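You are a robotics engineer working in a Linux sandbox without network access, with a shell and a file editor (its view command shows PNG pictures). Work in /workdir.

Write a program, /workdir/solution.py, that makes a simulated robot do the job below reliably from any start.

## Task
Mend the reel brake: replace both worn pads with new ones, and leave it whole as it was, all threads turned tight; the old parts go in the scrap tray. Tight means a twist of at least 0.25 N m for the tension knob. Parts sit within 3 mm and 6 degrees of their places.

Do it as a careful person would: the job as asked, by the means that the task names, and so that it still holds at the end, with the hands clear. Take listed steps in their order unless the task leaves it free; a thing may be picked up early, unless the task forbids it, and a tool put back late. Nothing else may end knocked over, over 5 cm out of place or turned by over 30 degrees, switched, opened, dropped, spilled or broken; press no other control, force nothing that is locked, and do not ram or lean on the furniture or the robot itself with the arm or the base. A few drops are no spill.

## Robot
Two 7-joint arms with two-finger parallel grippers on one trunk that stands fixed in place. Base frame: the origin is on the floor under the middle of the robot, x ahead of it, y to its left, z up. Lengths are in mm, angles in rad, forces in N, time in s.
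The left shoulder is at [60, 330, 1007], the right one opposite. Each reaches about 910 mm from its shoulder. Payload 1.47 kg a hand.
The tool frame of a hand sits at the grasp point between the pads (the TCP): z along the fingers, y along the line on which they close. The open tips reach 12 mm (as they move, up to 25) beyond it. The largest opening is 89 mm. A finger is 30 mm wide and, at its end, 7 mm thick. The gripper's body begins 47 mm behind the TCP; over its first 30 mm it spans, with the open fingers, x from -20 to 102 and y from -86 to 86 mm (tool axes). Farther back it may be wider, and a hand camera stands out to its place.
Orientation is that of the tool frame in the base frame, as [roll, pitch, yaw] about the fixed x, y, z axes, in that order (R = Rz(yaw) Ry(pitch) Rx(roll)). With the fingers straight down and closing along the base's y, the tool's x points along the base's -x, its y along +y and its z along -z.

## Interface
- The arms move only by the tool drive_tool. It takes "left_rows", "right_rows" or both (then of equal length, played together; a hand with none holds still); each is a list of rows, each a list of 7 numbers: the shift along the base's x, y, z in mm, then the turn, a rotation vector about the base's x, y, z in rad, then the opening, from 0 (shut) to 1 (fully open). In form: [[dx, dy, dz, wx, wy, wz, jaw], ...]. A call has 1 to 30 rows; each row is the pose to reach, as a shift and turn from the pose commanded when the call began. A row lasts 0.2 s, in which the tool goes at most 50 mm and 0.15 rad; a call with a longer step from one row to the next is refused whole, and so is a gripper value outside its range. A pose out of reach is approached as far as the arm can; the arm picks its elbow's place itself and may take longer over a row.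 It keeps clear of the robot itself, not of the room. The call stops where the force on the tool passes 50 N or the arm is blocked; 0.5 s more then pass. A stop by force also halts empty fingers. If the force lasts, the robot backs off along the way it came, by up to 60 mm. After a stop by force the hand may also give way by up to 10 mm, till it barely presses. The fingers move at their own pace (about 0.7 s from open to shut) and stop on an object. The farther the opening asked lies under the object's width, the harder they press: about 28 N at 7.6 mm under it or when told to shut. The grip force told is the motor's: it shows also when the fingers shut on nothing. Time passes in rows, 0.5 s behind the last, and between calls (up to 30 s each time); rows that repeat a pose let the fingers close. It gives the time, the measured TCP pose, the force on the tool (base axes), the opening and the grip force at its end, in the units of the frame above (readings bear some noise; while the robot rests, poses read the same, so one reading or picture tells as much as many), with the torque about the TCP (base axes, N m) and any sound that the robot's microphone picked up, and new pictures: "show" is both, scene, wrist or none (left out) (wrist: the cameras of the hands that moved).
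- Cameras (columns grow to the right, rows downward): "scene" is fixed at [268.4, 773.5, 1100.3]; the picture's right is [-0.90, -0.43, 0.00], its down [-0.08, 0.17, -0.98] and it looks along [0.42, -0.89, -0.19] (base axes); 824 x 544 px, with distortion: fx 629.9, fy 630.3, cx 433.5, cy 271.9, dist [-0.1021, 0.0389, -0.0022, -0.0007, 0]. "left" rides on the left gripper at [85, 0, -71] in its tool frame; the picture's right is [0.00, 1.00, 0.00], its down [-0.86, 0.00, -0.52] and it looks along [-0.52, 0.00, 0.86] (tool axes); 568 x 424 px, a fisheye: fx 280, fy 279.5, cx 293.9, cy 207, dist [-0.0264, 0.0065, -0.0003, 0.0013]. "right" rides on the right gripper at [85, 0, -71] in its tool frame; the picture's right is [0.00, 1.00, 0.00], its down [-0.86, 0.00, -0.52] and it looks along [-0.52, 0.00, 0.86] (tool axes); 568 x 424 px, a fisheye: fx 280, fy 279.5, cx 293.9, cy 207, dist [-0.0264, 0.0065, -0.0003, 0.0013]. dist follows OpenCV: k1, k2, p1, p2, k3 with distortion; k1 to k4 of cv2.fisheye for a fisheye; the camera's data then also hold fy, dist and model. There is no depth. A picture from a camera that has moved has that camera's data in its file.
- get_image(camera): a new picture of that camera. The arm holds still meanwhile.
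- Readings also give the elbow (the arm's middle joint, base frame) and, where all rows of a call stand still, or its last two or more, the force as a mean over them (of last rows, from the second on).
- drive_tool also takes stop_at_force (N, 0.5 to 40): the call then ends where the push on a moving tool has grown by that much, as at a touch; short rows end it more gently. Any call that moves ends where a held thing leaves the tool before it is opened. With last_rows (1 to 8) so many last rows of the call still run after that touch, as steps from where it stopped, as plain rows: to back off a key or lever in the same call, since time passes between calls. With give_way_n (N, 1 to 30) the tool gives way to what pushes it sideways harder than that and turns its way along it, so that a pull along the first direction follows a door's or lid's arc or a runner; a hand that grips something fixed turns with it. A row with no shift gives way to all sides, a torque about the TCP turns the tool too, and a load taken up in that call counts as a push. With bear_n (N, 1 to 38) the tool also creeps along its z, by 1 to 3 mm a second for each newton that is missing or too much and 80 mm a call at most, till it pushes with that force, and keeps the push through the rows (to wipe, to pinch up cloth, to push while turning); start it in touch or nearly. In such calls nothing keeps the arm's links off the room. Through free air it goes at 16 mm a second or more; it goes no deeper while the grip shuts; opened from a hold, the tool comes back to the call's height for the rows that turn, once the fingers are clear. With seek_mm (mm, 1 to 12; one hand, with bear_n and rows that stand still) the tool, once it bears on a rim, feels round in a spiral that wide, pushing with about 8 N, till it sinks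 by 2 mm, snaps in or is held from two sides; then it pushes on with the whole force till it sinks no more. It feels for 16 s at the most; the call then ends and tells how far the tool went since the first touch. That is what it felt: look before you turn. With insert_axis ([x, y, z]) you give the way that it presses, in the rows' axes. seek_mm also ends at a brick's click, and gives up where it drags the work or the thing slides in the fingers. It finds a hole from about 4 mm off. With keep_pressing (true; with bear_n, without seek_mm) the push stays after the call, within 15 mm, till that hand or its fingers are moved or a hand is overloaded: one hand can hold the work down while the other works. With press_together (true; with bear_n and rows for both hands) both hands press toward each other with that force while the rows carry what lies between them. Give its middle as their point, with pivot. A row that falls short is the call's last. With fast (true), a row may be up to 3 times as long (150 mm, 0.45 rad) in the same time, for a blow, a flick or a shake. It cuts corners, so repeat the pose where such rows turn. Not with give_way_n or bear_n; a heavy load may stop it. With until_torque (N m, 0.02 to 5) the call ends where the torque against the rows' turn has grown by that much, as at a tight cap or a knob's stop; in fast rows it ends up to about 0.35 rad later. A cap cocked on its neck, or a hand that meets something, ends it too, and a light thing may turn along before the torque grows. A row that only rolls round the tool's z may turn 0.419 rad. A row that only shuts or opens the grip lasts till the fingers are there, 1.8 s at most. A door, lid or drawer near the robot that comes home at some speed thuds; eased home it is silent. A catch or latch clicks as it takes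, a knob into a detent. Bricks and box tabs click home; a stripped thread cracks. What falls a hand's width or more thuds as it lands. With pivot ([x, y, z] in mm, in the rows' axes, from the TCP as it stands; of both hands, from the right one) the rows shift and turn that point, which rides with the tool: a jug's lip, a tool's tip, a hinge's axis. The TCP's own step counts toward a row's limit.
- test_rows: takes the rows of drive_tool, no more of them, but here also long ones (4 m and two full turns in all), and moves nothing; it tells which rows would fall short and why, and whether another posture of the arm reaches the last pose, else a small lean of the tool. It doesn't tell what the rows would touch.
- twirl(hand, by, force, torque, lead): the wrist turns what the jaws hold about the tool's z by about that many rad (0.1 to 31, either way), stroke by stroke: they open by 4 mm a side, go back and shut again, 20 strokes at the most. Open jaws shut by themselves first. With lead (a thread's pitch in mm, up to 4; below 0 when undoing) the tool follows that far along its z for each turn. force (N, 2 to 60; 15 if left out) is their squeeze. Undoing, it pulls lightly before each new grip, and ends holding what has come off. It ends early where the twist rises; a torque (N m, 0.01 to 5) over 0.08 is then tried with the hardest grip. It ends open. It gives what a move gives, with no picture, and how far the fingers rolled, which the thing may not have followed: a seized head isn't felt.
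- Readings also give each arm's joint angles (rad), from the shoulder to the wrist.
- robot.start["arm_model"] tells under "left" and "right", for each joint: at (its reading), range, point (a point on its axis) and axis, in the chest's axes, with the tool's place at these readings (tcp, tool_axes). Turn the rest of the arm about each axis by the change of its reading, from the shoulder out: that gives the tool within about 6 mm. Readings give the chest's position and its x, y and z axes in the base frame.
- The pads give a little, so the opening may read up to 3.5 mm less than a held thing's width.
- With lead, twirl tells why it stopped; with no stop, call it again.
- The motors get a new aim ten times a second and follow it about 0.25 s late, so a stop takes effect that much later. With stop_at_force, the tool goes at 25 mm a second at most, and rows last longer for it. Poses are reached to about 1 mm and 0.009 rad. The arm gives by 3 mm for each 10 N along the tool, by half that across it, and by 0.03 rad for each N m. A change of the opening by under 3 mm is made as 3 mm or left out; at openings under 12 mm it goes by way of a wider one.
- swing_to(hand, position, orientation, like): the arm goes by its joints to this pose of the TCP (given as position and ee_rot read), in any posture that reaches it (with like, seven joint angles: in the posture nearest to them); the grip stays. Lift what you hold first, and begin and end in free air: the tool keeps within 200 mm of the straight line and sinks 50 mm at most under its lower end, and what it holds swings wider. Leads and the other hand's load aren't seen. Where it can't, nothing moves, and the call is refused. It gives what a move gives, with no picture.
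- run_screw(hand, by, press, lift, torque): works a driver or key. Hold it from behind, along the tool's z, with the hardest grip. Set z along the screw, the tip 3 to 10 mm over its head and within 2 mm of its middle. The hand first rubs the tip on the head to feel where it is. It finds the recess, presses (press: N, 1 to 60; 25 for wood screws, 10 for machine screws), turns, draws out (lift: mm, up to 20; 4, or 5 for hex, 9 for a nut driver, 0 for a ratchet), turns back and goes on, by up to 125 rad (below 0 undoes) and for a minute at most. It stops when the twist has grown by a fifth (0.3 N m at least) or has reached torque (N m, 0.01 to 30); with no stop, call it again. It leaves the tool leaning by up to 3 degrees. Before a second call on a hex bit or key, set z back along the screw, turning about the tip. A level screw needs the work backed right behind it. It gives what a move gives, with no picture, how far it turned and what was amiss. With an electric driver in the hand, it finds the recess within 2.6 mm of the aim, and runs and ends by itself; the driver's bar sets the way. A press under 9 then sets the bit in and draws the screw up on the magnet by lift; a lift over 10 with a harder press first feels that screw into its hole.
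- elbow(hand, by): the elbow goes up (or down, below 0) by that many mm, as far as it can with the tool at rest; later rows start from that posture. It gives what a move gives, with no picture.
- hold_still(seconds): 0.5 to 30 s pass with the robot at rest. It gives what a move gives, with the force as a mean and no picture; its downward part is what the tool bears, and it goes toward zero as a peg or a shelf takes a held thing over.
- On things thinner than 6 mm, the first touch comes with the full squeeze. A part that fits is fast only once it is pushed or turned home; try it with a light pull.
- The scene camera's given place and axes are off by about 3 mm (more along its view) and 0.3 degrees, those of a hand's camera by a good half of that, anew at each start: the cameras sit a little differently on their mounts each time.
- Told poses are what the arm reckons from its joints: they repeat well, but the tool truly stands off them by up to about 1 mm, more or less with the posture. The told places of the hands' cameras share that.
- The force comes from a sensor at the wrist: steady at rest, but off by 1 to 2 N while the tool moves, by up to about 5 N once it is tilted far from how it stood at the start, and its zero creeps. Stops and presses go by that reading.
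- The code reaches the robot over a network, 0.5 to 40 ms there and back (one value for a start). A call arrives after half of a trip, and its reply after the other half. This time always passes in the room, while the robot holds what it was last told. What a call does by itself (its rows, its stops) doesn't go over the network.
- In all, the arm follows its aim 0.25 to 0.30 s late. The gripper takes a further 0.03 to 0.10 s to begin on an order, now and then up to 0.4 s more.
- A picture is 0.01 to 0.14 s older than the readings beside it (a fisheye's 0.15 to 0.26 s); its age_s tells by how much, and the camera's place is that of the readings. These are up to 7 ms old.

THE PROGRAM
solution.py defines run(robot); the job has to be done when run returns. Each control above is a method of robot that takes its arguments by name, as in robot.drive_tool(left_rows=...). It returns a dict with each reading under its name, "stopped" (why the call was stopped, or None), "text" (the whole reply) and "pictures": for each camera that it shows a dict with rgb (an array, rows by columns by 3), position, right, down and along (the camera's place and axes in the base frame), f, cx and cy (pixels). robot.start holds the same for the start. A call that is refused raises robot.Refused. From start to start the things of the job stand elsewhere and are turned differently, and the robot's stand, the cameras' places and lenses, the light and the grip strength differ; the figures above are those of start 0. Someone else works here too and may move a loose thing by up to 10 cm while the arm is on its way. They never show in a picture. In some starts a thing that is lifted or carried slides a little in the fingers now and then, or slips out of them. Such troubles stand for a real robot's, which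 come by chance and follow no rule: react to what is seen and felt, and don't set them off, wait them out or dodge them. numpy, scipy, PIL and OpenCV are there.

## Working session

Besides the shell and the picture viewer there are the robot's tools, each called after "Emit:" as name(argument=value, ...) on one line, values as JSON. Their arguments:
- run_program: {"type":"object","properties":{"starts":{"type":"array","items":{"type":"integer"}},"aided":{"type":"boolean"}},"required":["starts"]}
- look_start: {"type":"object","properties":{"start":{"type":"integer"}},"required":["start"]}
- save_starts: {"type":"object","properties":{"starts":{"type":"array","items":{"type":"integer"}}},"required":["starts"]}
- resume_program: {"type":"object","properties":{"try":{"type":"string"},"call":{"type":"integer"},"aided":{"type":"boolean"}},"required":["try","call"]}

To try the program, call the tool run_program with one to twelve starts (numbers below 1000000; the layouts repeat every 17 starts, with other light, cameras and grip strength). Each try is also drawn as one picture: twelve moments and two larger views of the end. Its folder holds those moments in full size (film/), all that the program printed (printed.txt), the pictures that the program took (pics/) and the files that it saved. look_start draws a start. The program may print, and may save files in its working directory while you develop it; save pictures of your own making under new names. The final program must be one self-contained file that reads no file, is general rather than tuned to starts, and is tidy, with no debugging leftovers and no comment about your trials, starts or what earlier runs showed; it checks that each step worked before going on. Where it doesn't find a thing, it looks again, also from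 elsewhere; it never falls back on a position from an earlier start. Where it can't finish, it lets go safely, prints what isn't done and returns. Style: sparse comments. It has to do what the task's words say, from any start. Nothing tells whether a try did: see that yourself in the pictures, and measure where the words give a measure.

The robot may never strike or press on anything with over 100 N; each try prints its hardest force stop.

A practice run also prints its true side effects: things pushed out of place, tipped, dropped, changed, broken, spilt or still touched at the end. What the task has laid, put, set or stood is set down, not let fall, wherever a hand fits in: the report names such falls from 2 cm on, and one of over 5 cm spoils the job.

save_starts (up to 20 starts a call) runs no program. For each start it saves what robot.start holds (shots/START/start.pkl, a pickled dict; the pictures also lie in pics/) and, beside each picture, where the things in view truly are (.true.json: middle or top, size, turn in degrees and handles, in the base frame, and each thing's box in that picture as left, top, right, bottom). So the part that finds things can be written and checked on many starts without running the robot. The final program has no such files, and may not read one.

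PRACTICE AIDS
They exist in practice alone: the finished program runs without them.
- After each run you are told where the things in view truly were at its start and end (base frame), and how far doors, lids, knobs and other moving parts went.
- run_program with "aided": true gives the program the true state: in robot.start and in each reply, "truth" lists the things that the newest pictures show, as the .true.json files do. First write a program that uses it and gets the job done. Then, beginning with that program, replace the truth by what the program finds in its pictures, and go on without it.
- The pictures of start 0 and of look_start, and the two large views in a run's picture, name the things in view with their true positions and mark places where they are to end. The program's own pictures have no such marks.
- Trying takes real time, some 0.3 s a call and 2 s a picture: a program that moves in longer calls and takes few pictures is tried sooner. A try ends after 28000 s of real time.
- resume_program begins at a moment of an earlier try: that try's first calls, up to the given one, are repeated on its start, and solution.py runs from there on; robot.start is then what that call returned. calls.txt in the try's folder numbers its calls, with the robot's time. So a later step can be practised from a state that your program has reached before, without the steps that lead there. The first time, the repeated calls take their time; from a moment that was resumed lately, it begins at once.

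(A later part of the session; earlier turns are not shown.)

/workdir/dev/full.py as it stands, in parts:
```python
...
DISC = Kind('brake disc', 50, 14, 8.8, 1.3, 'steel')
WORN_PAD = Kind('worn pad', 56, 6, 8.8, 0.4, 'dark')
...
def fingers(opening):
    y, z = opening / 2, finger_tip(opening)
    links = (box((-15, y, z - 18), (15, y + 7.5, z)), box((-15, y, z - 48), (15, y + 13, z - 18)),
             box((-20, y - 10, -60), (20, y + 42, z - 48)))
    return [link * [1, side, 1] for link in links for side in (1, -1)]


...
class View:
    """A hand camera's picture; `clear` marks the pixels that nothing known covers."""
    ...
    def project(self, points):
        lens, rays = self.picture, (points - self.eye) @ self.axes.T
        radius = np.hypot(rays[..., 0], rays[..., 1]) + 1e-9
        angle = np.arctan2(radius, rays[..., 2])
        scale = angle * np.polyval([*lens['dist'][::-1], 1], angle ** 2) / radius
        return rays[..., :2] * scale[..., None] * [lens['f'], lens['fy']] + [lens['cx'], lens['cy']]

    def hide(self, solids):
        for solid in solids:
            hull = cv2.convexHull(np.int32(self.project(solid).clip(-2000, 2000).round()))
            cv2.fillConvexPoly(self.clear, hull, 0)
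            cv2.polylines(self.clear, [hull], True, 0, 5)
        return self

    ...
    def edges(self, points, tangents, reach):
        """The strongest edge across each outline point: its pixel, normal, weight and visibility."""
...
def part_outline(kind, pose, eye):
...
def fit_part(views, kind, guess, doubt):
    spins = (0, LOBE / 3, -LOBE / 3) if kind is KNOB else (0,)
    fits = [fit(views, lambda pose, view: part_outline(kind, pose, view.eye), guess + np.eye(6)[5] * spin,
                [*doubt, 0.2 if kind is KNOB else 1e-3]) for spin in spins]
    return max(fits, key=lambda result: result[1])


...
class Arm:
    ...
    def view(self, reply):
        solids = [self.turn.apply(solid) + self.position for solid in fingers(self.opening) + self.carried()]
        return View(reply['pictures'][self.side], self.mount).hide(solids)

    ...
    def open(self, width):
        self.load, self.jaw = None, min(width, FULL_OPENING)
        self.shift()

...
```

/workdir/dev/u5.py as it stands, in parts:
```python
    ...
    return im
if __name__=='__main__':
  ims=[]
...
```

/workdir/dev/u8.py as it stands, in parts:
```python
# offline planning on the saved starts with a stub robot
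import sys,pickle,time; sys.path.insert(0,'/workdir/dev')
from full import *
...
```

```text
  486   confirm pressure plate [717.8 365.  745. ] moved 0.4 q 0.83 err [-0.2 -1.   0. ] tilt 0
  493   grip l pressure plate o 48.3 rel 50.0 tilt 0.63 level 0.63 f [ 1.4 -0.3 -0.5]
  507   on pressure plate touches ['824.4[2 0 0]']
  512   confirm coil spring [365.  99. 756.] moved 0.1 q 0.64 err [-1. -0.  0.] tilt 0
  517   grip l coil spring o 27.2 rel 51.0 tilt 0.63 level 0.63 f [1.7 0.3 0. ]
  528   on coil spring touches ['833.5[2 0 0]']
  534   confirm spring collar [598.7 361.5 744.5] moved 0.4 q 0.69 err [-0.3 -0.5  0.5] tilt 0
  539   grip l spring collar o 36.8 rel 50.0 tilt 0.63 level 0.63 f [ 1.2 -0.1 -0.5]
  566   on spring collar touches ['871.3[ 3 -2  0]', '871.1[ 4 -2  1]', '871.1[-2 -1  3]', '871.1[-1  1  0]', '871.0[ 4  1 -1]']
  572   confirm tension knob [597.4 237.3 751. ] moved 0.5 q 0.78 err [-1.6 -0.7  0. ] tilt 0
  578   grip l tension knob o 44.0 rel 109.0 tilt 0.0 level 0.00 f [0.3 0.5 0.1]
  673   tight True 0.5 [529.   80.1 900.1  -5.8   0. ]
  687   knob 886.5 -28.3 err [-1.   0.1  0.5] tilt 0
  688   on tension knob touches ['885.4[ 3 -2  0]']
The brake is mended.
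  692 end

start 9: the program ran to its end; ended at 641 s after 398 calls; force stops 0; side effects: none; picture: runs/016_start9/film.png
truly, at the start (base frame, mm): brake pad middle [515.0, 232.0, 755.0], turned -115.0 degrees; brake disc middle [580.0, -20.0, 811.0], turned -90.0 degrees; brake pad middle [600.0, 193.0, 755.0], turned -115.0 degrees; pressure plate middle [580.0, -20.0, 829.0], turned -90.0 degrees; coil spring middle [580.0, -20.0, 850.0], turned -90.0 degrees; spring collar middle [580.0, -20.0, 870.0], turned -90.0 degrees; tension knob middle [580.0, -20.0, 886.0], turned -90.0 degrees; worn pad middle [580.0, -20.0, 801.0], turned -90.0 degrees; worn pad middle [580.0, -20.0, 821.0], turned -90.0 degrees; scrap tray top [526.0, -231.0, 744.0], turned -126.0 degrees; scrap tray middle [526.0, -231.0, 755.0], turned -126.0 degrees; pad rest middle [558.0, 212.0, 746.0], turned -115.0 degrees
truly, at the end (base frame, mm): brake pad middle [580.0, -20.0, 821.0], turned -135.0 degrees; brake disc middle [580.0, -20.0, 811.0], turned -91.0 degrees; brake pad middle [581.0, -20.0, 801.0], turned -132.0 degrees; pressure plate middle [580.0, -20.0, 829.0], turned -90.0 degrees; coil spring middle [580.0, -19.0, 850.0], turned -90.0 degrees; spring collar middle [580.0, -20.0, 870.0], turned -91.0 degrees; tension knob middle [580.0, -20.0, 886.0], turned 150.0 degrees; worn pad middle [557.0, -247.0, 747.0], turned -32.0 degrees; worn pad middle [499.0, -211.0, 747.0], turned -26.0 degrees; scrap tray top [526.0, -231.0, 744.0], turned -126.0 degrees; scrap tray middle [526.0, -231.0, 755.0], turned -126.0 degrees; pad rest middle [559.0, 213.0, 746.0], turned -115.0 degrees
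 0]']
  465   confirm coil spring [421.4 -48.5 756. ] moved 0.3 q 0.76 err [ 0.4 -0.5  0. ] tilt 0
  470   grip l coil spring o 28.1 rel 25.0 tilt 0.63 level 0.63 f [0.3 0.5 0.4]
  480   on coil spring touches ['834.3[1 1 0]']
  484   confirm spring collar [434.7  87.9 744.5] moved 0.3 q 0.69 err [-0.3  0.9  0.5] tilt 0
  491   grip l spring collar o 37.6 rel 50.0 tilt 0.63 level 0.63 f [0.4 0.2 0.4]
  500   on spring collar touches ['865.4[0 0 1]']
  510   confirm tension knob [ 696.5 -159.5  751. ] moved 0.1 q 0.69 err [-0.5 -0.5  0. ] tilt 0
  516   grip r tension knob o 43.9 rel 50.0 tilt 0.0 level 0.00 f [-0.8 -0.3  0. ]
  534    elbow screw_down right 29.0 -> 3.0 [ 227.  -242.  1236.9] [580.  -20.1 909.2   1.6   0. ] q [ 26.  29.   6.  87.  -3.  64. 122.]
  554    elbow screw_down right 28.0 -> 2.0 [ 225.1 -240.1 1238. ] [580.  -20.1 906.8   1.6   0. ] q [ 28.  29.   4.  87.  -2.  63. 122.]
  559    elbow screw_down right 2.0 -> 29.0 [ 270. -305. 1217.] [580.  -20.1 906.8   5.8   0. ] q [  -4.   38.   47.   86.  -29.   69. -103.]
  565    elbow screw_down right 29.0 -> 2.0 [ 226. -240. 1237.] [580.  -20.1 905.7   1.6   0. ] q [ 27.  29.   5.  88.  -3.  63. 122.]
  569    elbow screw_down right 2.0 -> 29.0 [ 270.  -306.  1216.1] [580.  -20.1 905.7   5.8   0. ] q [  -4.   38.   47.   87.  -29.   68. -103.]
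  574    elbow screw_down right 29.0 -> 3.0 [ 227.1 -241.1 1236.9] [580.  -20.1 904.5   1.6   0. ] q [ 27.  29.   5.  88.  -3.  63. 122.]
  579    elbow screw_down right 3.0 -> 29.0 [ 271.  -306.  1215.1] [580.  -20.1 904.5   5.8   0. ] q [  -4.   38.   47.   86.  -29.   68. -103.]
  585    elbow screw_down right 29.0 -> 3.0 [ 227.  -240.9 1235.9] [580.  -20.1 903.3   1.6   0. ] q [ 27.  29.   6.  88.  -3.  63. 122.]
  594    elbow screw_down right 28.0 -> 2.0 [ 225.9 -238.1 1235.8] [580.  -20.1 902.2   1.6   0. ] q [ 28.  30.   4.  88.  -2.  63. 122.]
  599    elbow screw_down right 2.0 -> 29.0 [ 271.  -305.9 1216. ] [580.  -20.1 902.2   5.8   0. ] q [  -4.   38.   47.   87.  -29.   68. -103.]
  604    elbow screw_down right 29.0 -> 3.0 [ 228.1 -238.9 1234.9] [580.  -20.1 901.    1.6   0. ] q [ 27.  30.   5.  87.  -3.  63. 122.]
  615    elbow screw_down right 28.0 -> 2.0 [ 226.3 -238.1 1237.1] [580.  -20.1 899.8   1.6   0. ] q [ 28.  29.   4.  88.  -2.  62. 120.]
  622   tight True 0.55 [580.  -20.1 899.8   1.5   0. ]
  636   knob 885.7 30.1 err [ 0.  -0.1 -0.3] tilt 0
  637   on tension knob touches ['885.1[0 0 1]']
The brake is mended.
  641 end

start 11: the program ran to its end; ended at 864 s after 588 calls; force stops 0; side effects: none; picture: runs/016_start11/film.png
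truly, at the start (base frame, mm): brake pad middle [463.0, 249.0, 755.0], turned -77.0 degrees; brake disc middle [580.0, 30.0, 811.0], turned -90.0 degrees; brake pad middle [555.0, 269.0, 755.0], turned -77.0 degrees; pressure plate middle [580.0, 30.0, 829.0], turned -90.0 degrees; coil spring middle [580.0, 30.0, 850.0], turned -90.0 degrees; spring collar middle [580.0, 30.0, 870.0], turned -90.0 degrees; tension knob middle [580.0, 30.0, 886.0], turned -90.0 degrees; worn pad middle [580.0, 30.0, 801.0], turned -90.0 degrees; worn pad middle [580.0, 30.0, 821.0], turned -90.0 degrees; scrap tray top [582.0, -230.0, 744.0], turned -85.0 degrees
truly, at the end (base frame, mm): brake pad middle [580.0, 30.0, 821.0], turned -111.0 degrees; brake disc middle [580.0, 30.0, 811.0], turned -94.0 degrees; brake pad middle [580.0, 30.0, 801.0], turned -110.0 degrees; pressure plate middle [580.0, 30.0, 829.0], turned -66.0 degrees; coil spring middle [579.0, 31.0, 850.0], turned -91.0 degrees; spring collar middle [580.0, 30.0, 870.0], turned -78.0 degrees; tension knob middle [580.0, 30.0, 886.0], turned -151.0 degrees; worn pad middle [617.0, -235.0, 747.0], turned -38.0 degrees; worn pad middle [548.0, -244.0, 747.0], turned -111.0 degrees; scrap tray top [582.0, -229.0, 744.0], turned -85.0 degrees; pad rest middle [509.0, 259.0, 746.0], turned -77.0 degrees; scrap tray middle [582.0, -229.0, 755.0], turned -85.0 degrees
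.3  0. ] tilt 0
  496   confirm new pad [623.9 207.9 743. ] moved 0.2 q 0.82 err [-0.1 -0.1  0. ] tilt 0
  498 !! off pick_up left [623.4 210.3 813.4  -1.3   0.6] e [ 0.3 -3.3  1.5] f [-0.2  0.2  0.8] {}
  503   grip l new pad o 54.0 rel 65.0 tilt 0.63 level 0.63 f [0.  0.3 0.7]
  516   on new pad touches ['797.9[0 0 1]']
  524   confirm brake disc [617.3 483.3 747. ] moved 0.1 q 0.65 err [ 0.3 -0.7  0. ] tilt 0
  530   grip l brake disc o 49.2 rel 50.0 tilt 0.63 level 0.63 f [0.4 0.5 0.9]
  545   on brake disc touches ['804.2[0 0 1]']
  550   confirm new pad [463.7 248.4 755. ] moved 1.7 q 0.85 err [ 0.7 -0.6  0. ] tilt 0
  556   grip l new pad o 54.0 rel 50.0 tilt 0.63 level 0.63 f [0.5 0.4 1. ]
  593 !! MISHAP put_on it does not go down on its seat ['858.4[1 0 1]', '852.3[1 0 1]', '850.7[ 0 -1  1]', '846.5[0 4 1]', '848.9[1 2 1]', '851.0[1 0 1]', '851.1[1 0 1]', '849.3[0 0 1]']
  605   confirm new pad [468.9 149.6 743. ] moved 2.7 q 0.81 err [-0.1 -0.4  0. ] tilt 0
  608   confirm new pad [469.2 149.5 743. ] moved 0.3 q 0.81 err [ 0.2 -0.5  0. ] tilt 0
  615   grip l new pad o 54.0 rel 25.0 tilt 0.63 level 0.63 f [0.7 0.8 0.9]
  628   on new pad touches ['818.0[1 1 2]']
  632   confirm pressure plate [589.1 123.  745. ] moved 0.3 q 0.83 err [ 0.1 -1.   0. ] tilt 0
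  640   grip l pressure plate o 48.8 rel 80.0 tilt 0.63 level 0.63 f [1. 1. 1.]
  650   on pressure plate touches ['823.8[0 1 1]']
  658   confirm coil spring [515.4 427.  756. ] moved 0.1 q 0.77 err [ 1.4 -1.   0. ] tilt 0
  664   grip l coil spring o 27.6 rel 50.0 tilt 0.63 level 0.63 f [0.6 1.  0.9]
  678   on coil spring touches ['833.8[1 0 1]']
  684   confirm spring collar [676.7 379.6 744.5] moved 0.3 q 0.72 err [ 0.7 -0.4  0.5] tilt 0
  690   grip l spring collar o 36.8 rel 50.0 tilt 0.63 level 0.63 f [0.8 0.7 0.7]
  695 !! MISHAP put_on it slipped out of the fingers []
  711   find_pose 3 [600. 112.] (array([600.8, 111.7, 744.5]), array([ 0.,  0., -0.]))
  711   found loose err [-0.2 -0.3  0.5] tilt 0
  728   grip l spring collar o 38.0 rel 65.0 tilt 0.63 level 0.63 f [0.4 0.5 0.7]
  738   on spring collar touches ['866.2[0 1 1]']
  742   confirm tension knob [419.8  69.2 751. ] moved 0.1 q 0.76 err [0.8 0.2 0. ] tilt 0
  748   grip l tension knob o 44.0 rel 110.0 tilt 0.0 level 0.00 f [0.8 0.7 0.7]
  845   tight True 0.56 [580.1  30.2 901.1  -5.8   0. ]
  858   knob 886.0 28.6 err [ 0.1  0.2 -0. ] tilt 0
  860   on tension knob touches ['886.4[1 0 1]']
The brake is mended.
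  864 end

start 12: the program ran to its end; ended at 726 s after 450 calls; force stops 0; side effects: none; picture: runs/016_start12/film.png
truly, at the start (base frame, mm): brake pad middle [464.0, 253.0, 755.0], turned -73.0 degrees; brake disc middle [630.0, 80.0, 811.0], turned -90.0 degrees; brake pad middle [554.0, 281.0, 755.0], turned -73.0 degrees; pressure plate middle [630.0, 80.0, 829.0], turned -90.0 degrees; coil spring middle [630.0, 80.0, 850.0], turned -90.0 degrees; spring collar middle [630.0, 80.0, 870.0], turned -90.0 degrees; tension knob middle [630.0, 80.0, 886.0], turned -90.0 degrees; worn pad middle [630.0, 80.0, 801.0], turned -90.0 degrees; worn pad middle [630.0, 80.0, 821.0], turned -90.0 degrees; scrap tray top [651.0, -262.0, 744.0], turned -86.0 degrees; pad rest middle [509.0, 267.0, 746.0], turned -73.0 degrees
truly, at the end (base frame, mm): brake pad middle [631.0, 80.0, 821.0], turned -89.0 degrees; brake disc middle [630.0, 80.0, 811.0], turned 143.0 degrees; brake pad middle [630.0, 80.0, 801.0], turned -86.0 degrees; pressure plate middle [630.0, 80.0, 829.0], turned -89.0 degrees; coil spring middle [629.0, 81.0, 850.0], turned -89.0 degrees; spring collar middle [630.0, 80.0, 870.0], turned -90.0 degrees; tension knob middle [630.0, 80.0, 886.0], turned -25.0 degrees; worn pad middle [685.0, -260.0, 747.0], turned -42.0 degrees; worn pad middle [614.0, -264.0, 747.0], turned -132.0 degrees; scrap tray top [649.0, -261.0, 744.0], turned -85.0 degrees; pad rest middle [508.0, 267.0, 746.0], turned -73.0 degrees; scrap tray middle [649.0, -261.0, 755.0], turned -85.0 degrees
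n new pad touches ['817.8[0 0 1]']
  528   confirm pressure plate [726.9 212.  745. ] moved 0.2 q 0.71 err [-0.1 -1.   0. ] tilt 0
  533   grip l pressure plate o 48.4 rel 35.0 tilt 0.63 level 0.63 f [ 0.2  0.  -0.1]
  544   on pressure plate touches ['823.4[0 0 0]']
  551   confirm coil spring [660.8 403.2 756. ] moved 0.1 q 0.81 err [ 0.8 -1.8  0. ] tilt 0
  557   grip l coil spring o 27.3 rel 50.0 tilt 0.63 level 0.63 f [-0.1 -0.2  0. ]
  570   on coil spring touches ['834.0[0 0 0]']
  575   confirm spring collar [469.4  49.3 744.5] moved 0.2 q 0.70 err [-0.6 -0.7  0.5] tilt 0
  581   grip l spring collar o 36.9 rel 50.0 tilt 0.63 level 0.63 f [-0.1  0.   0. ]
  592   on spring collar touches ['865.3[0 0 0]']
  597   confirm tension knob [716.5 290.7 751. ] moved 0.4 q 0.65 err [-0.5 -1.3  0. ] tilt 0
  602   grip l tension knob o 43.9 rel 110.0 tilt 0.0 level 0.00 f [ 0.1  0.  -0.3]
  647    elbow screw_down left 18.0 -> -8.0 [ 237.1  228.  1223.1] [629.3  79.1 905.7  -1.5   0. ] q [ 33.  33. -13.  82.   8.  66. 116.]
  652    elbow screw_down left -8.0 -> 18.0 [ 269.1  293.9 1215.9] [629.3  79.1 904.5  -5.7   0. ] q [   3.   36.   29.   81.  -18.   67. -111.]
  656    elbow screw_down left 18.0 -> -8.0 [ 237.1  226.9 1223. ] [629.3  79.1 904.5  -1.5   0. ] q [ 33.  34. -13.  82.   7.  65. 116.]
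  661    elbow screw_down left -8.0 -> 18.0 [ 268.8  293.9 1216.1] [629.3  79.1 903.3  -5.7   0. ] q [   3.   36.   29.   81.  -18.   67. -110.]
  666    elbow screw_down left 18.0 -> -8.0 [ 238.   227.  1222.2] [629.3  79.1 903.3  -1.5   0. ] q [ 33.  34. -13.  81.   8.  66. 116.]
  671    elbow screw_down left -8.0 -> 18.0 [ 268.  295. 1217.] [629.3  79.1 902.2  -5.7   0. ] q [   3.   36.   29.   82.  -18.   67. -110.]
  676    elbow screw_down left 18.0 -> -8.0 [ 236.9  227.  1222.1] [629.3  79.1 902.2  -1.5   0. ] q [ 33.  34. -13.  82.   7.  66. 116.]
  682    elbow screw_down left -8.0 -> 18.0 [ 267.9  295.  1217. ] [629.3  79.1 901.   -5.7   0. ] q [   3.   36.   29.   83.  -18.   66. -110.]
  688    elbow screw_down left 18.0 -> -8.0 [ 238.   228.1 1222.9] [629.3  79.1 901.   -1.5   0. ] q [ 33.  34. -13.  83.   8.  65. 115.]
  694    elbow screw_down left -8.0 -> 18.0 [ 269.   294.9 1216. ] [629.3  79.1 899.8  -5.6   0. ] q [   3.   36.   28.   82.  -17.   67. -109.]
  708   tight True 0.69 [629.3  79.1 899.8  -5.8   0. ]
  721   knob 886.1 34.3 err [-0.7 -0.9  0.1] tilt 0
  722   on tension knob touches ['885.1[0 0 0]']
The brake is mended.
  726 end

start 14: the program ran to its end; ended at 691 s after 425 calls; force stops 0; side effects: none; picture: runs/016_start14/film.png
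truly, at the start (base frame, mm): brake pad middle [443.0, 236.0, 755.0], turned -88.0 degrees; brake disc middle [530.0, 80.0, 811.0], turned -90.0 degrees; brake pad middle [537.0, 239.0, 755.0], turned -88.0 degrees; pressure plate middle [530.0, 80.0, 829.0], turned -90.0 degrees; coil spring middle [530.0, 80.0, 850.0], turned -90.0 degrees; spring collar middle [530.0, 80.0, 870.0], turned -90.0 degrees; tension knob middle [530.0, 80.0, 886.0], turned -90.0 degrees; worn pad middle [530.0, 80.0, 801.0], turned -90.0 degrees; worn pad middle [530.0, 80.0, 821.0], turned -90.0 degrees; scrap tray top [612.0, -185.0, 744.0], turned -114.0 degrees; pad rest middle [490.0, 237.0, 746.0], turned -88.0 degrees; scrap tray middle [612.0, -185.0, 755.0], turned -114.0 degrees
truly, at the end (base frame, mm): brake pad middle [530.0, 80.0, 801.0], turned -102.0 degrees; brake disc middle [530.0, 80.0, 811.0], turned -92.0 degrees; brake pad middle [530.0, 81.0, 821.0], turned -105.0 degrees; pressure plate middle [530.0, 81.0, 829.0], turned -93.0 degrees; coil spring middle [530.0, 80.0, 850.0], turned -92.0 degrees; spring collar middle [530.0, 80.0, 870.0], turned -92.0 degrees; tension knob middle [530.0, 80.0, 886.0], turned -150.0 degrees; worn pad middle [641.0, -199.0, 747.0], turned -74.0 degrees; worn pad middle [581.0, -168.0, 747.0], turned -39.0 degrees; scrap tray top [611.0, -181.0, 744.0], turned -114.0 degrees; pad rest middle [490.0, 237.0, 746.0], turned -88.0 degrees; scrap tray middle [611.0, -181.0, 755.0], turned -114.0 degrees; reel brake leaflet middle [758.0, 191.0, 873.0], turned -95.0 degrees
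.5 -0.5  0. ] tilt 0
  281   grip r worn pad o 56.1 rel 50.0 tilt 0.63 level 0.63 f [ 0.2 -0.2 -0.4]
  295   confirm worn pad [ 582.1 -170.5  747. ] moved 0.9 q 0.70 err [0.1 0.5 0. ] tilt 0
  300   tray [ 610.1 -185.3  -24.3]
  312   grip l brake disc o 48.8 rel 50.0 tilt 0.63 level 0.63 f [ 0.4  0.  -0.1]
  329   confirm brake disc [700.3 506.1 747. ] moved 0.3 q 0.74 err [ 0.3 -0.9  0. ] tilt 0
  344   grip r worn pad o 56.1 rel 50.0 tilt 0.63 level 0.63 f [ 0.2 -0.5 -0.1]
  359   confirm worn pad [ 641.6 -198.8  747. ] moved 0.8 q 0.73 err [0.6 0.2 0. ] tilt 0
  364   tray [ 609.5 -184.3  -24. ]
  370   confirm new pad [443.5 234.8 755. ] moved 0.9 q 0.85 err [ 0.5 -1.2  0. ] tilt 0
  375   grip l new pad o 55.7 rel 50.0 tilt 0.63 level 0.63 f [-0.1 -0.4 -0.7]
  388   on new pad touches ['797.8[ 0 -1  0]']
  396   confirm brake disc [700.3 505.8 747. ] moved 0.3 q 0.72 err [ 0.3 -1.2  0. ] tilt 0
  404   grip l brake disc o 48.4 rel 50.0 tilt 0.63 level 0.63 f [-0.2 -0.7  0.6]
  422   on brake disc touches ['805.6[0 0 0]']
  426   confirm new pad [537.4 238.2 755. ] moved 2.3 q 0.81 err [ 0.4 -0.8  0. ] tilt 0
  431   grip l new pad o 56.1 rel 50.0 tilt 0.63 level 0.63 f [-0.1 -0.3 -1. ]
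  444   on new pad touches ['817.7[0 0 1]']
  452   confirm pressure plate [506.3 509.4 745. ] moved 0.2 q 0.86 err [ 0.3 -0.6  0. ] tilt 0
  458   grip l pressure plate o 48.4 rel 50.0 tilt 0.63 level 0.63 f [-0.8 -1.  -1.5]
  473   on pressure plate touches ['827.2[ 1 -1  0]']
  480   confirm coil spring [600.9 445.6 756. ] moved 0.1 q 0.78 err [ 0.9 -1.4  0. ] tilt 0
  485 !! MISHAP pick_up the fingers did not shut on it 
  504   find_pose 3 [650. 458.] (array([652.3, 455.6, 756. ]), array([ 0.,  0., -0.]))
  504   found bench err [ 0.3 -0.4  0. ] tilt 0
  519   grip l coil spring o 27.3 rel 50.0 tilt 0.63 level 0.63 f [-1.  -0.4 -1.8]
  533   on coil spring touches ['833.5[0 0 1]']
  539   confirm spring collar [490.8 393.5 744.5] moved 0.2 q 0.68 err [ 0.8 -0.5  0.5] tilt 0
  545   grip l spring collar o 36.7 rel 50.0 tilt 0.63 level 0.63 f [-0.9 -0.5 -1.4]
  558   on spring collar touches ['866.1[1 0 0]']
  563   confirm tension knob [370.   48.5 751. ] moved 0.1 q 0.71 err [ 0.  -0.5  0. ] tilt 0
  568   grip l tension knob o 44.0 rel 108.0 tilt 0.0 level 0.00 f [0.2 0.1 0.3]
  672   tight True 0.53 [529.9  79.6 899.9  -5.8   0. ]
  686   knob 886.2 -29.9 err [-0.1 -0.4  0.2] tilt 0
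  688   on tension knob touches ['885.2[0 0 1]']
The brake is mended.
  691 end

start 15: the program ran to its end; ended at 641 s after 396 calls; force stops 0; side effects: none; picture: runs/016_start15/film.png
truly, at the start (base frame, mm): brake pad middle [564.0, 212.0, 755.0], turned -93.0 degrees; brake disc middle [580.0, 80.0, 811.0], turned -90.0 degrees; brake pad middle [658.0, 208.0, 755.0], turned -93.0 degrees; pressure plate middle [580.0, 80.0, 829.0], turned -90.0 degrees; coil spring middle [580.0, 80.0, 850.0], turned -90.0 degrees; spring collar middle [580.0, 80.0, 870.0], turned -90.0 degrees; tension knob middle [580.0, 80.0, 886.0], turned -90.0 degrees; worn pad middle [580.0, 80.0, 801.0], turned -90.0 degrees; worn pad middle [580.0, 80.0, 821.0], turned -90.0 degrees; scrap tray top [555.0, -203.0, 744.0], turned -127.0 degrees; pad rest middle [611.0, 210.0, 746.0], turned -93.0 degrees
truly, at the end (base frame, mm): brake pad middle [580.0, 80.0, 821.0], turned -105.0 degrees; brake disc middle [580.0, 80.0, 811.0], turned -91.0 degrees; brake pad middle [580.0, 80.0, 801.0], turned -107.0 degrees; pressure plate middle [580.0, 80.0, 829.0], turned -91.0 degrees; coil spring middle [580.0, 81.0, 850.0], turned -90.0 degrees; spring collar middle [580.0, 80.0, 870.0], turned -91.0 degrees; tension knob middle [580.0, 80.0, 886.0], turned -147.0 degrees; worn pad middle [529.0, -183.0, 747.0], turned -36.0 degrees; worn pad middle [573.0, -230.0, 747.0], turned -86.0 degrees; scrap tray top [555.0, -202.0, 744.0], turned -126.0 degrees; scrap tray middle [555.0, -202.0, 755.0], turned -126.0 degrees; pad rest middle [611.0, 210.0, 746.0], turned -93.0 degrees
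-1.8  0. ] tilt 0
  248   grip l pressure plate o 48.5 rel 50.0 tilt 0.63 level 0.63 f [-1.6 -0.3 -1.1]
  263   confirm pressure plate [739.  359.5 745. ] moved 1.1 q 0.86 err [ 1.  -0.5  0. ] tilt 0
  277   grip r worn pad o 55.9 rel 50.0 tilt 0.63 level 0.63 f [-0.2  0.3  0.2]
  292   confirm worn pad [ 572.8 -229.   747. ] moved 0.4 q 0.74 err [-0.2  1.   0. ] tilt 0
  296   tray [ 555.1 -202.3  -36.6]
  308   grip l brake disc o 48.5 rel 50.0 tilt 0.63 level 0.63 f [-1.5 -0.1 -1. ]
  324   confirm brake disc [524.1 452.  747. ] moved 0.1 q 0.54 err [1.1 0.  0. ] tilt 0
  340   grip r worn pad o 55.9 rel 50.0 tilt 0.63 level 0.63 f [-0.1  0.1  0.2]
  356   confirm worn pad [ 527.9 -182.   747. ] moved 0.1 q 0.52 err [-1.1  1.   0. ] tilt 0
  360   tray [ 559.7 -195.8  -36.8]
  367   confirm new pad [658.1 206.9 755. ] moved 3.6 q 0.80 err [ 0.1 -1.1  0. ] tilt 0
  373   grip l new pad o 55.9 rel 50.0 tilt 0.63 level 0.63 f [-1.6  0.  -1. ]
  386   on new pad touches ['798.0[-2  0 -1]']
  393   confirm brake disc [524.1 452.  747. ] moved 0.0 q 0.59 err [1.1 0.  0. ] tilt 0
  400   grip l brake disc o 48.5 rel 50.0 tilt 0.63 level 0.63 f [-2.   0.5 -0.6]
  415   on brake disc touches ['803.3[-1  0 -1]']
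  419   confirm new pad [564.1 211.8 755. ] moved 4.5 q 0.77 err [ 0.1 -0.2  0. ] tilt 0
  424   grip l new pad o 55.9 rel 51.0 tilt 0.63 level 0.63 f [-1.7  0.1 -0.9]
  437   on new pad touches ['817.8[-2  0  0]']
  444   confirm pressure plate [739.  359.6 745. ] moved 0.1 q 0.82 err [ 1.  -0.4  0. ] tilt 0
  449   grip l pressure plate o 48.5 rel 50.0 tilt 0.63 level 0.63 f [-2.  -0.1 -0.7]
  463   on pressure plate touches ['823.9[-2  0 -1]']
  468   confirm coil spring [420.3 119.2 756. ] moved 0.1 q 0.81 err [ 0.3 -1.8  0. ] tilt 0
  474   grip l coil spring o 27.4 rel 50.0 tilt 0.63 level 0.63 f [-1.7 -0.4 -0.6]
  485   on coil spring touches ['834.0[-2  0  0]']
  491   confirm spring collar [465.8 345.6 744.5] moved 0.5 q 0.66 err [ 0.8 -0.4  0.5] tilt 0
  497   grip l spring collar o 36.6 rel 50.0 tilt 0.63 level 0.63 f [-1.5  0.1 -0.7]
  508   on spring collar touches ['866.7[-2  0  0]']
  514   confirm tension knob [613.8 365.1 751. ] moved 0.2 q 0.73 err [0.8 0.1 0. ] tilt 0
  520   grip l tension knob o 44.0 rel 110.0 tilt 0.0 level 0.00 f [-0.3  0.   0.3]
  623   tight True 0.47 [580.1  79.9 899.5  -5.8   0. ]
  636   knob 886.0 -27.4 err [ 0.1 -0.1 -0. ] tilt 0
  638   on tension knob touches ['884.8[0 0 1]']
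The brake is mended.
  641 end

start 16: the program ran to its end; ended at 718 s after 443 calls; force stops 0; side effects: none; picture: runs/016_start16/film.png
truly, at the start (base frame, mm): brake pad middle [427.0, 229.0, 755.0], turned -66.0 degrees; brake disc middle [580.0, 80.0, 811.0], turned -90.0 degrees; brake pad middle [512.0, 268.0, 755.0], turned -66.0 degrees; pressure plate middle [580.0, 80.0, 829.0], turned -90.0 degrees; coil spring middle [580.0, 80.0, 850.0], turned -90.0 degrees; spring collar middle [580.0, 80.0, 870.0], turned -90.0 degrees; tension knob middle [580.0, 80.0, 886.0], turned -90.0 degrees; worn pad middle [580.0, 80.0, 801.0], turned -90.0 degrees; worn pad middle [580.0, 80.0, 821.0], turned -90.0 degrees; scrap tray top [580.0, -255.0, 744.0], turned -85.0 degrees; pad rest middle [469.0, 249.0, 746.0], turned -66.0 degrees
truly, at the end (base frame, mm): brake pad middle [580.0, 80.0, 821.0], turned -75.0 degrees; brake disc middle [580.0, 80.0, 811.0], turned -90.0 degrees; brake pad middle [580.0, 80.0, 801.0], turned -83.0 degrees; pressure plate middle [580.0, 80.0, 829.0], turned -90.0 degrees; coil spring middle [580.0, 81.0, 850.0], turned -88.0 degrees; spring collar middle [580.0, 80.0, 870.0], turned -91.0 degrees; tension knob middle [580.0, 80.0, 886.0], turned -149.0 degrees; worn pad middle [610.0, -252.0, 747.0], turned -44.0 degrees; worn pad middle [542.0, -257.0, 747.0], turned -133.0 degrees; scrap tray top [577.0, -253.0, 744.0], turned -84.0 degrees; scrap tray middle [577.0, -253.0, 755.0], turned -84.0 degrees; pad rest middle [470.0, 249.0, 746.0], turned -66.0 degrees
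.1  0. ] tilt 0
  309   grip l pressure plate o 48.5 rel 50.0 tilt 0.63 level 0.63 f [-0.4 -0.1  0. ]
  325   confirm pressure plate [477.4 425.7 745. ] moved 1.4 q 0.90 err [ 0.4 -0.3  0. ] tilt 0
  339   grip r worn pad o 56.0 rel 50.0 tilt 0.63 level 0.63 f [-0.2 -0.1  0.6]
  355   confirm worn pad [ 543.  -259.1  747. ] moved 0.9 q 0.60 err [-2.  -0.1  0. ] tilt 0
  360   tray [ 576.7 -255.4    5.1]
  374   grip l brake disc o 48.5 rel 50.0 tilt 0.63 level 0.63 f [-0.3 -0.5 -0.1]
  390   confirm brake disc [705.8 430.  747. ] moved 1.8 q 0.73 err [ 0.8 -0.   0. ] tilt 0
  405   grip r worn pad o 56.0 rel 50.0 tilt 0.63 level 0.63 f [ 2.1 -1.2  0.5]
  422   confirm worn pad [ 608.5 -251.4  747. ] moved 2.3 q 0.66 err [-1.5  0.6  0. ] tilt 0
  426   tray [ 574.1 -253.5    5.7]
  432   confirm new pad [513.  267.2 755. ] moved 4.4 q 0.85 err [ 1.  -0.8  0. ] tilt 0
  437   grip l new pad o 55.5 rel 51.0 tilt 0.63 level 0.63 f [-0.1 -0.5 -0.2]
  450   on new pad touches ['797.6[ 0 -1  0]']
  458   confirm brake disc [705.9 429.8 747. ] moved 0.3 q 0.75 err [ 0.9 -0.2  0. ] tilt 0
  465   grip l brake disc o 48.5 rel 50.0 tilt 0.63 level 0.63 f [ 0.4 -0.5 -0.1]
  481   on brake disc touches ['803.7[ 0 -1 -2]']
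  486   confirm new pad [427.1 228.7 755. ] moved 4.1 q 0.83 err [ 0.1 -0.3  0. ] tilt 0
  491   grip l new pad o 56.0 rel 51.0 tilt 0.63 level 0.63 f [-0.3 -0.4 -0.5]
  503   on new pad touches ['818.0[0 0 0]']
  511   confirm pressure plate [477.2 425.7 745. ] moved 0.2 q 0.83 err [ 0.2 -0.3  0. ] tilt 0
  516   grip l pressure plate o 48.5 rel 50.0 tilt 0.63 level 0.63 f [-0.5 -0.5  0.4]
  531   on pressure plate touches ['824.2[0 0 0]']
  538   confirm coil spring [589.8 409.8 756. ] moved 0.5 q 0.76 err [ 1.8 -1.2  0. ] tilt 0
  544   grip l coil spring o 27.5 rel 50.0 tilt 0.63 level 0.63 f [-0.1 -0.7 -0.4]
  558   on coil spring touches ['834.0[ 0 -1  0]']
  562   confirm spring collar [420.5  50.1 744.5] moved 0.5 q 0.73 err [ 0.5 -0.9  0.5] tilt 0
  567   grip l spring collar o 36.8 rel 50.0 tilt 0.63 level 0.63 f [-0.4 -0.4 -0.7]
  576   on spring collar touches ['865.5[0 0 0]']
  582   confirm tension knob [668.  310.2 751. ] moved 0.5 q 0.72 err [-0.  -0.8  0. ] tilt 0
  588   grip l tension knob o 44.5 rel 109.0 tilt 0.0 level 0.00 f [-0.1 -0.6 -0.3]
  698   tight True 0.54 [580.   79.7 900.1  -5.8   0. ]
  713   knob 886.5 30.7 err [-0.  -0.3  0.5] tilt 0
  714   on tension knob touches ['885.4[-1  0  0]']
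The brake is mended.
  718 end
```

```bash
cd /workdir; for r in runs/016_*; do echo == $r; grep -E '!!|RAISED|Stopped|Not done|find_pose|found' $r/printed.txt | cut -c1-170 | head -14; done; grep -h 'elbow' runs/016_*/printed.txt | grep -v screw | cut -c1-120 | head
```

```text
== runs/016_start1
== runs/016_start11
  251 !! MISHAP park it slipped out of the fingers 
  270   find_pose 3 [580.  38.] None
  291   find_pose 3 [556. 262.] None
  310   find_pose 3 [426.  76.] None
  334   find_pose 3 [590. 122.] (array([589.2, 123.3, 745. ]), array([0., 0., 0.]))
  334   found bench err [ 0.2 -0.7  0. ] tilt 0
  471 !! off put_on left [577.3  32.7 879.5  -1.4   0.6] e [ 1.9 -2.  -0.9] f [17.6 -7.6 -7.6] {}
  474 !! off put_on left [578.5  34.7 881.3  -1.4   0.6] e [ 1.2 -3.4  0.7] f [ 0.4 -2.6  0.5] {'stop_at_force': 8}
  476 !! off put_on left [578.5  34.7 881.3  -1.4   0.6] e [ 1.2 -3.4  0.7] f [ 3.9 -8.  -0.1] {}
  478 !! off put_on left [578.5  34.7 883.1  -1.4   0.6] e [ 1.4 -3.2 -0.5] f [-0.1 -0.8  0.5] {}
  478 !! off put_on left [580.9  34.7 883.1  -1.4   0.6] e [-0.6 -3.4 -1. ] f [-3.5  0.9  1.4] {'stop_at_force': 8}
  482 !! MISHAP put_on it does not go down on its seat ['864.8[ 1 -1  0]', '855.4[ 1 -1  0]', '857.2[-1  0  1]', '850.6[-2  4  2]', '851.9[2 2 1]', '853.8[2 1 0]', '855.6
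  498 !! off pick_up left [623.4 210.3 813.4  -1.3   0.6] e [ 0.3 -3.3  1.5] f [-0.2  0.2  0.8] {}
  593 !! MISHAP put_on it does not go down on its seat ['858.4[1 0 1]', '852.3[1 0 1]', '850.7[ 0 -1  1]', '846.5[0 4 1]', '848.9[1 2 1]', '851.0[1 0 1]', '851.1[1 0 1]',
== runs/016_start12
  236 !! MISHAP take_off it slipped out of the fingers 
  323 !! MISHAP park something is in the way where it should go 
  330 !! MISHAP park something is in the way where it should go 
  336 !! MISHAP park something is in the way where it should go 
  343 !! MISHAP park something is in the way where it should go 
  352 !! MISHAP park something is in the way where it should go 
  356 !! MISHAP park it slipped out of the fingers 
  374   find_pose 3 [566. 234.] (array([564.6, 237.8, 754.2]), array([20.7,  6.5,  0. ]))
  374   found loose err [-0.4 -1.2 -1.8] tilt 22
== runs/016_start14
  485 !! MISHAP pick_up the fingers did not shut on it 
  504   find_pose 3 [650. 458.] (array([652.3, 455.6, 756. ]), array([ 0.,  0., -0.]))
  504   found bench err [ 0.3 -0.4  0. ] tilt 0
== runs/016_start15
== runs/016_start16
  230 !! MISHAP park it slipped out of the fingers 
  266 !! MISHAP search it is nowhere to be seen 
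== runs/016_start2
== runs/016_start3
== runs/016_start4
  416 !! MISHAP put_on it does not go down on its seat ['843.8[ 2 -1  0]', '815.1[ 2 -1  0]', '817.3[-4  0  1]', '820.3[0 0 1]', '815.6[2 2 1]', '818.0[2 0 0]', '818.9[1 
== runs/016_start7
== runs/016_start8
  225 !! MISHAP park it slipped out of the fingers 
  242   find_pose 3 [410. 132.] (array([410.5, 129.8, 754.6]), array([98.5, 13.3,  0. ]))
  242   found loose err [-1.5 -0.2  0.6] tilt 90
== runs/016_start9
```

```bash
cd /workdir && grep -v elbow runs/016_start12/printed.txt | awk '$1>=195 && $1<=440' | cut -c1-150; echo; grep -v elbow runs/016_start16/printed.txt | awk '$1>=195 && $1<=312' | cut -c1-150; echo;  grep -v elbow runs/016_start11/printed.txt | awk '$1>=225 && $1<=340' | cut -c1-150; cat dev/lm.py
```

```text
  200   confirm spring collar [469.4  49.5 744.5] moved 0.8 q 0.63 err [-0.6 -0.5  0.5] tilt 0
  208   grip l coil spring o 27.3 rel 50.0 tilt 0.63 level 0.63 f [ 0.2  0.1 -0.1]
  223   confirm coil spring [660.7 403.3 756. ] moved 1.0 q 0.74 err [ 0.7 -1.7  0. ] tilt 0
  234   grip l pressure plate o 48.4 rel 50.0 tilt 0.63 level 0.63 f [-0.3 -0.1 -0.1]
  236 !! MISHAP take_off it slipped out of the fingers 
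  248   grip l pressure plate o 48.4 rel 50.0 tilt 0.63 level 0.63 f [ 0.   0.  -0.1]
  261   confirm pressure plate [727.  212.2 745. ] moved 1.1 q 0.79 err [ 0.  -0.8  0. ] tilt 0
  277   grip r worn pad o 55.6 rel 50.0 tilt 0.63 level 0.63 f [ 0.8  1.1 -0.2]
  292   confirm worn pad [ 616.4 -264.2  747. ] moved 0.7 q 0.62 err [0.4 0.8 0. ] tilt 0
  296   tray [ 651.2 -262.4    4.2]
  310   grip l brake disc o 48.4 rel 50.0 tilt 0.63 level 0.63 f [-0.2 -0.3  0. ]
  323 !! MISHAP park something is in the way where it should go 
  330 !! MISHAP park something is in the way where it should go 
  336 !! MISHAP park something is in the way where it should go 
  343 !! MISHAP park something is in the way where it should go 
  352 !! MISHAP park something is in the way where it should go 
  356 !! MISHAP park it slipped out of the fingers 
  374   find_pose 3 [566. 234.] (array([564.6, 237.8, 754.2]), array([20.7,  6.5,  0. ]))
  374   found loose err [-0.4 -1.2 -1.8] tilt 22
  386   grip l brake disc o 49.7 rel 242.0 tilt 0.3 level -0.08 f [-0.3 -0.3  0. ]
  402   confirm brake disc [626.8 459.6 747. ] moved 0.8 q 0.61 err [-0.2 -0.4  0. ] tilt 0
  420   grip r worn pad o 55.6 rel 50.0 tilt 0.63 level 0.63 f [ 0.4  0.9 -0.8]
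  436   confirm worn pad [ 684.1 -259.3  747. ] moved 1.1 q 0.63 err [-0.9  0.7  0. ] tilt 0

  198   confirm tension knob [668.4 310.4 751. ] moved 0.6 q 0.67 err [ 0.4 -0.6  0. ] tilt 0
  206   grip l spring collar o 36.8 rel 50.0 tilt 0.63 level 0.63 f [-0.7 -0.2 -0.1]
  218   confirm spring collar [420.1  50.  744.5] moved 0.1 q 0.69 err [ 0.1 -1.   0.5] tilt 0
  226   grip l coil spring o 27.2 rel 50.0 tilt 0.63 level 0.63 f [-0.2 -0.1 -0.1]
  230 !! MISHAP park it slipped out of the fingers 
  266 !! MISHAP search it is nowhere to be seen 
  283   grip l coil spring o 28.0 rel 65.0 tilt 0.63 level 0.63 f [-0.6 -0.3 -0.1]
  298   confirm coil spring [589.4 409.9 756. ] moved 1.4 q 0.75 err [ 1.4 -1.1  0. ] tilt 0
  309   grip l pressure plate o 48.5 rel 50.0 tilt 0.63 level 0.63 f [-0.4 -0.1  0. ]

  234   confirm coil spring [515.3 427.  756. ] moved 1.7 q 0.77 err [ 1.3 -1.   0. ] tilt 0
  245   grip l pressure plate o 49.2 rel 50.0 tilt 0.63 level 0.63 f [-0.2  0.1  0.8]
  251 !! MISHAP park it slipped out of the fingers 
  270   find_pose 3 [580.  38.] None
  291   find_pose 3 [556. 262.] None
  310   find_pose 3 [426.  76.] None
  334   find_pose 3 [590. 122.] (array([589.2, 123.3, 745. ]), array([0., 0., 0.]))
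  334   found bench err [ 0.2 -0.7  0. ] tilt 0
import sys, pickle, numpy as np
from PIL import Image, ImageDraw
# usage: lm.py run tags|indices [cols] [scale] [crop]
L=pickle.load(open(f'/workdir/runs/{sys.argv[1]}/log.pkl','rb'))
sel=sys.argv[2].split(',')
idx=[i for i,e in enumerate(L) if e['tag'] in sel or str(i) in sel]
cols=int(sys.argv[3]) if len(sys.argv)>3 else 4
sc=float(sys.argv[4]) if len(sys.argv)>4 else 0.75
ims=[]
for i in idx:
    im=Image.fromarray(np.asarray(L[i]['pic']['rgb'],np.uint8))
    if len(sys.argv)>5: im=im.crop(tuple(map(int,sys.argv[5].split(','))))
    im=im.resize((int(im.width*sc),int(im.height*sc)),Image.LANCZOS)
    ImageDraw.Draw(im).text((3,3),f"{i} {L[i]['side']} {L[i]['tag']}",fill=(255,255,0)); ims.append(im)
w,h=ims[0].size; cols=min(cols,len(ims))
M=Image.new('RGB',(w*cols,h*((len(ims)+cols-1)//cols)))
for k,im in enumerate(ims): M.paste(im,((k%cols)*w,(k//cols)*h))
M.save('/workdir/pics/z.png'); print(len(L),idx)
```

```bash
cd /workdir && grep -h 'confirm' runs/01[56]_*/printed.txt | awk '{n=$3" "$4; for(i=1;i<=NF;i++) if($i=="q") q=$(i+1); a[n]=a[n]" "q} END{for(k in a) print k, a[k]}' | python -c "
import sys,numpy as np
for l in sys.stdin:
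    w=l.split(); q=np.sort(np.array(w[2:],float)); print(w[:2],len(q),q[:6],np.median(q))
"; python - <<'E'
import pickle,numpy as np
from PIL import Image
ims=[]
for run,t in (('016_start7',326),('015_start8',318),('016_start15',324),('016_start15',356)):
    L=pickle.load(open(f'/workdir/runs/{run}/log.pkl','rb'))
    e=min(L,key=lambda e:abs(e['t']-t))
    ims.append(Image.fromarray(np.asarray(e['pic']['rgb'],np.uint8)).crop((194,110,394,260)).resize((600,450),Image.LANCZOS))
M=Image.new('RGB',(1200,900))
for k,im in enumerate(ims): M.paste(im,(k%2*600,k//2*450))
M.save('/workdir/pics/z.png')
E
```

```text
['new', 'pad'] 38 [0.7  0.71 0.72 0.73 0.76 0.76] 0.81
['worn', 'pad'] 30 [0.52 0.52 0.56 0.6  0.62 0.62] 0.66
['spring', 'collar'] 30 [0.57 0.62 0.62 0.63 0.63 0.63] 0.69
['brake', 'disc'] 30 [0.44 0.49 0.5  0.53 0.54 0.54] 0.63
['coil', 'spring'] 30 [0.64 0.71 0.72 0.73 0.74 0.75] 0.77
['tension', 'knob'] 30 [0.63 0.65 0.66 0.67 0.67 0.69] 0.73
['pressure', 'plate'] 29 [0.71 0.76 0.76 0.77 0.78 0.78] 0.83
```

View /workdir/pics/z.png

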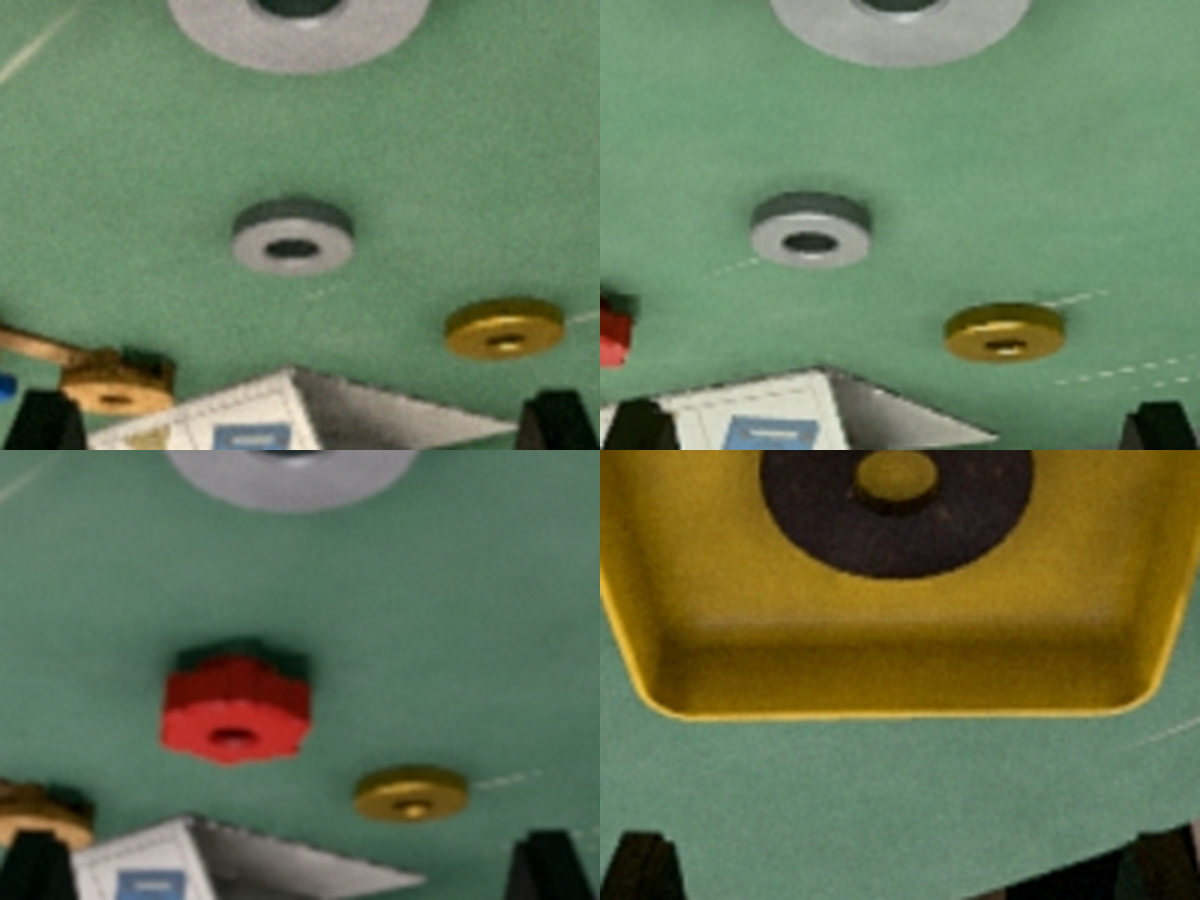

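```bash
cd /workdir && cat > dev/v1.py <<'E'
import pickle,numpy as np,sys
sys.path.insert(0,'/workdir/dev')
from full import *
from PIL import Image, ImageDraw
def load(run): return pickle.load(open(f'/workdir/runs/{run}/log.pkl','rb'))
def mkview(e):
    return View(e['pic'],e['mount']).hide([s@e['R'].T+e['p'] for s in fingers(e['opening'])])
def draw(view,kind,pose,size=150,k=3):
    c=view.project(pose[:3]); o=(c-size/2).astype(int)
    im=Image.fromarray(np.asarray(view.picture['rgb'],np.uint8)).crop((*o,*(o+size))).resize((size*k,size*k),Image.LANCZOS)
    d=ImageDraw.Draw(im)
    P,T,S=part_outline(kind,pose,view.eye); px,n,w,cl=view.edges(P,T,2); q=view.project(P)
    err=abs(((q-px)*n).sum(1))
    for a,s,ww,cc,e in zip(q,S,w,cl,err):
        if s:
            x,y=(a-o+0.5)*k
            d.ellipse((x-1.2,y-1.2,x+1.2,y+1.2),fill=(0,0,255) if not cc else (255,0,0) if e>1 or ww==0 else (255,255,0) if ww<0.8 else (0,255,0))
    return im
def sheet(ims,cols):
    w,h=ims[0].size
    M=Image.new('RGB',(w*cols,h*((len(ims)+cols-1)//cols)))
    for k,im in enumerate(ims): M.paste(im,(k%cols*w,k//cols*h))
    M.save('/workdir/pics/z.png')
if __name__=='__main__':
    ims=[]
    for run,t,kind,xy in (('016_start7',326,DISC,(530.3,389.1)),('015_start8',318,DISC,(517.2,451.9)),('016_start15',356,WORN_PAD,(527.9,-182))):
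        e=min(load(run),key=lambda e:abs(e['t']-t)); v=mkview(e)
        pose,q=fit_part([v],kind,np.r_[xy,747,0,0,0],[5,5,0.3,1e-3,1e-3]); print(pose,q)
        ims.append(draw(v,kind,pose,130))
    sheet(ims,3)
E
python dev/v1.py
```

```text
[5.30437509e+02 3.89104580e+02 7.46603198e+02 1.23162745e-04
 9.14058002e-05 2.15287380e-08] 0.612143968280993
[5.17209952e+02 4.51858855e+02 7.46691224e+02 6.87134419e-05
 6.59084989e-05 2.21265631e-09] 0.5188790630820571
[ 5.27903794e+02 -1.82111580e+02  7.46764224e+02 -4.23737881e-05
 -4.97586071e-05 -7.37897244e-09] 0.5312059886419951
```

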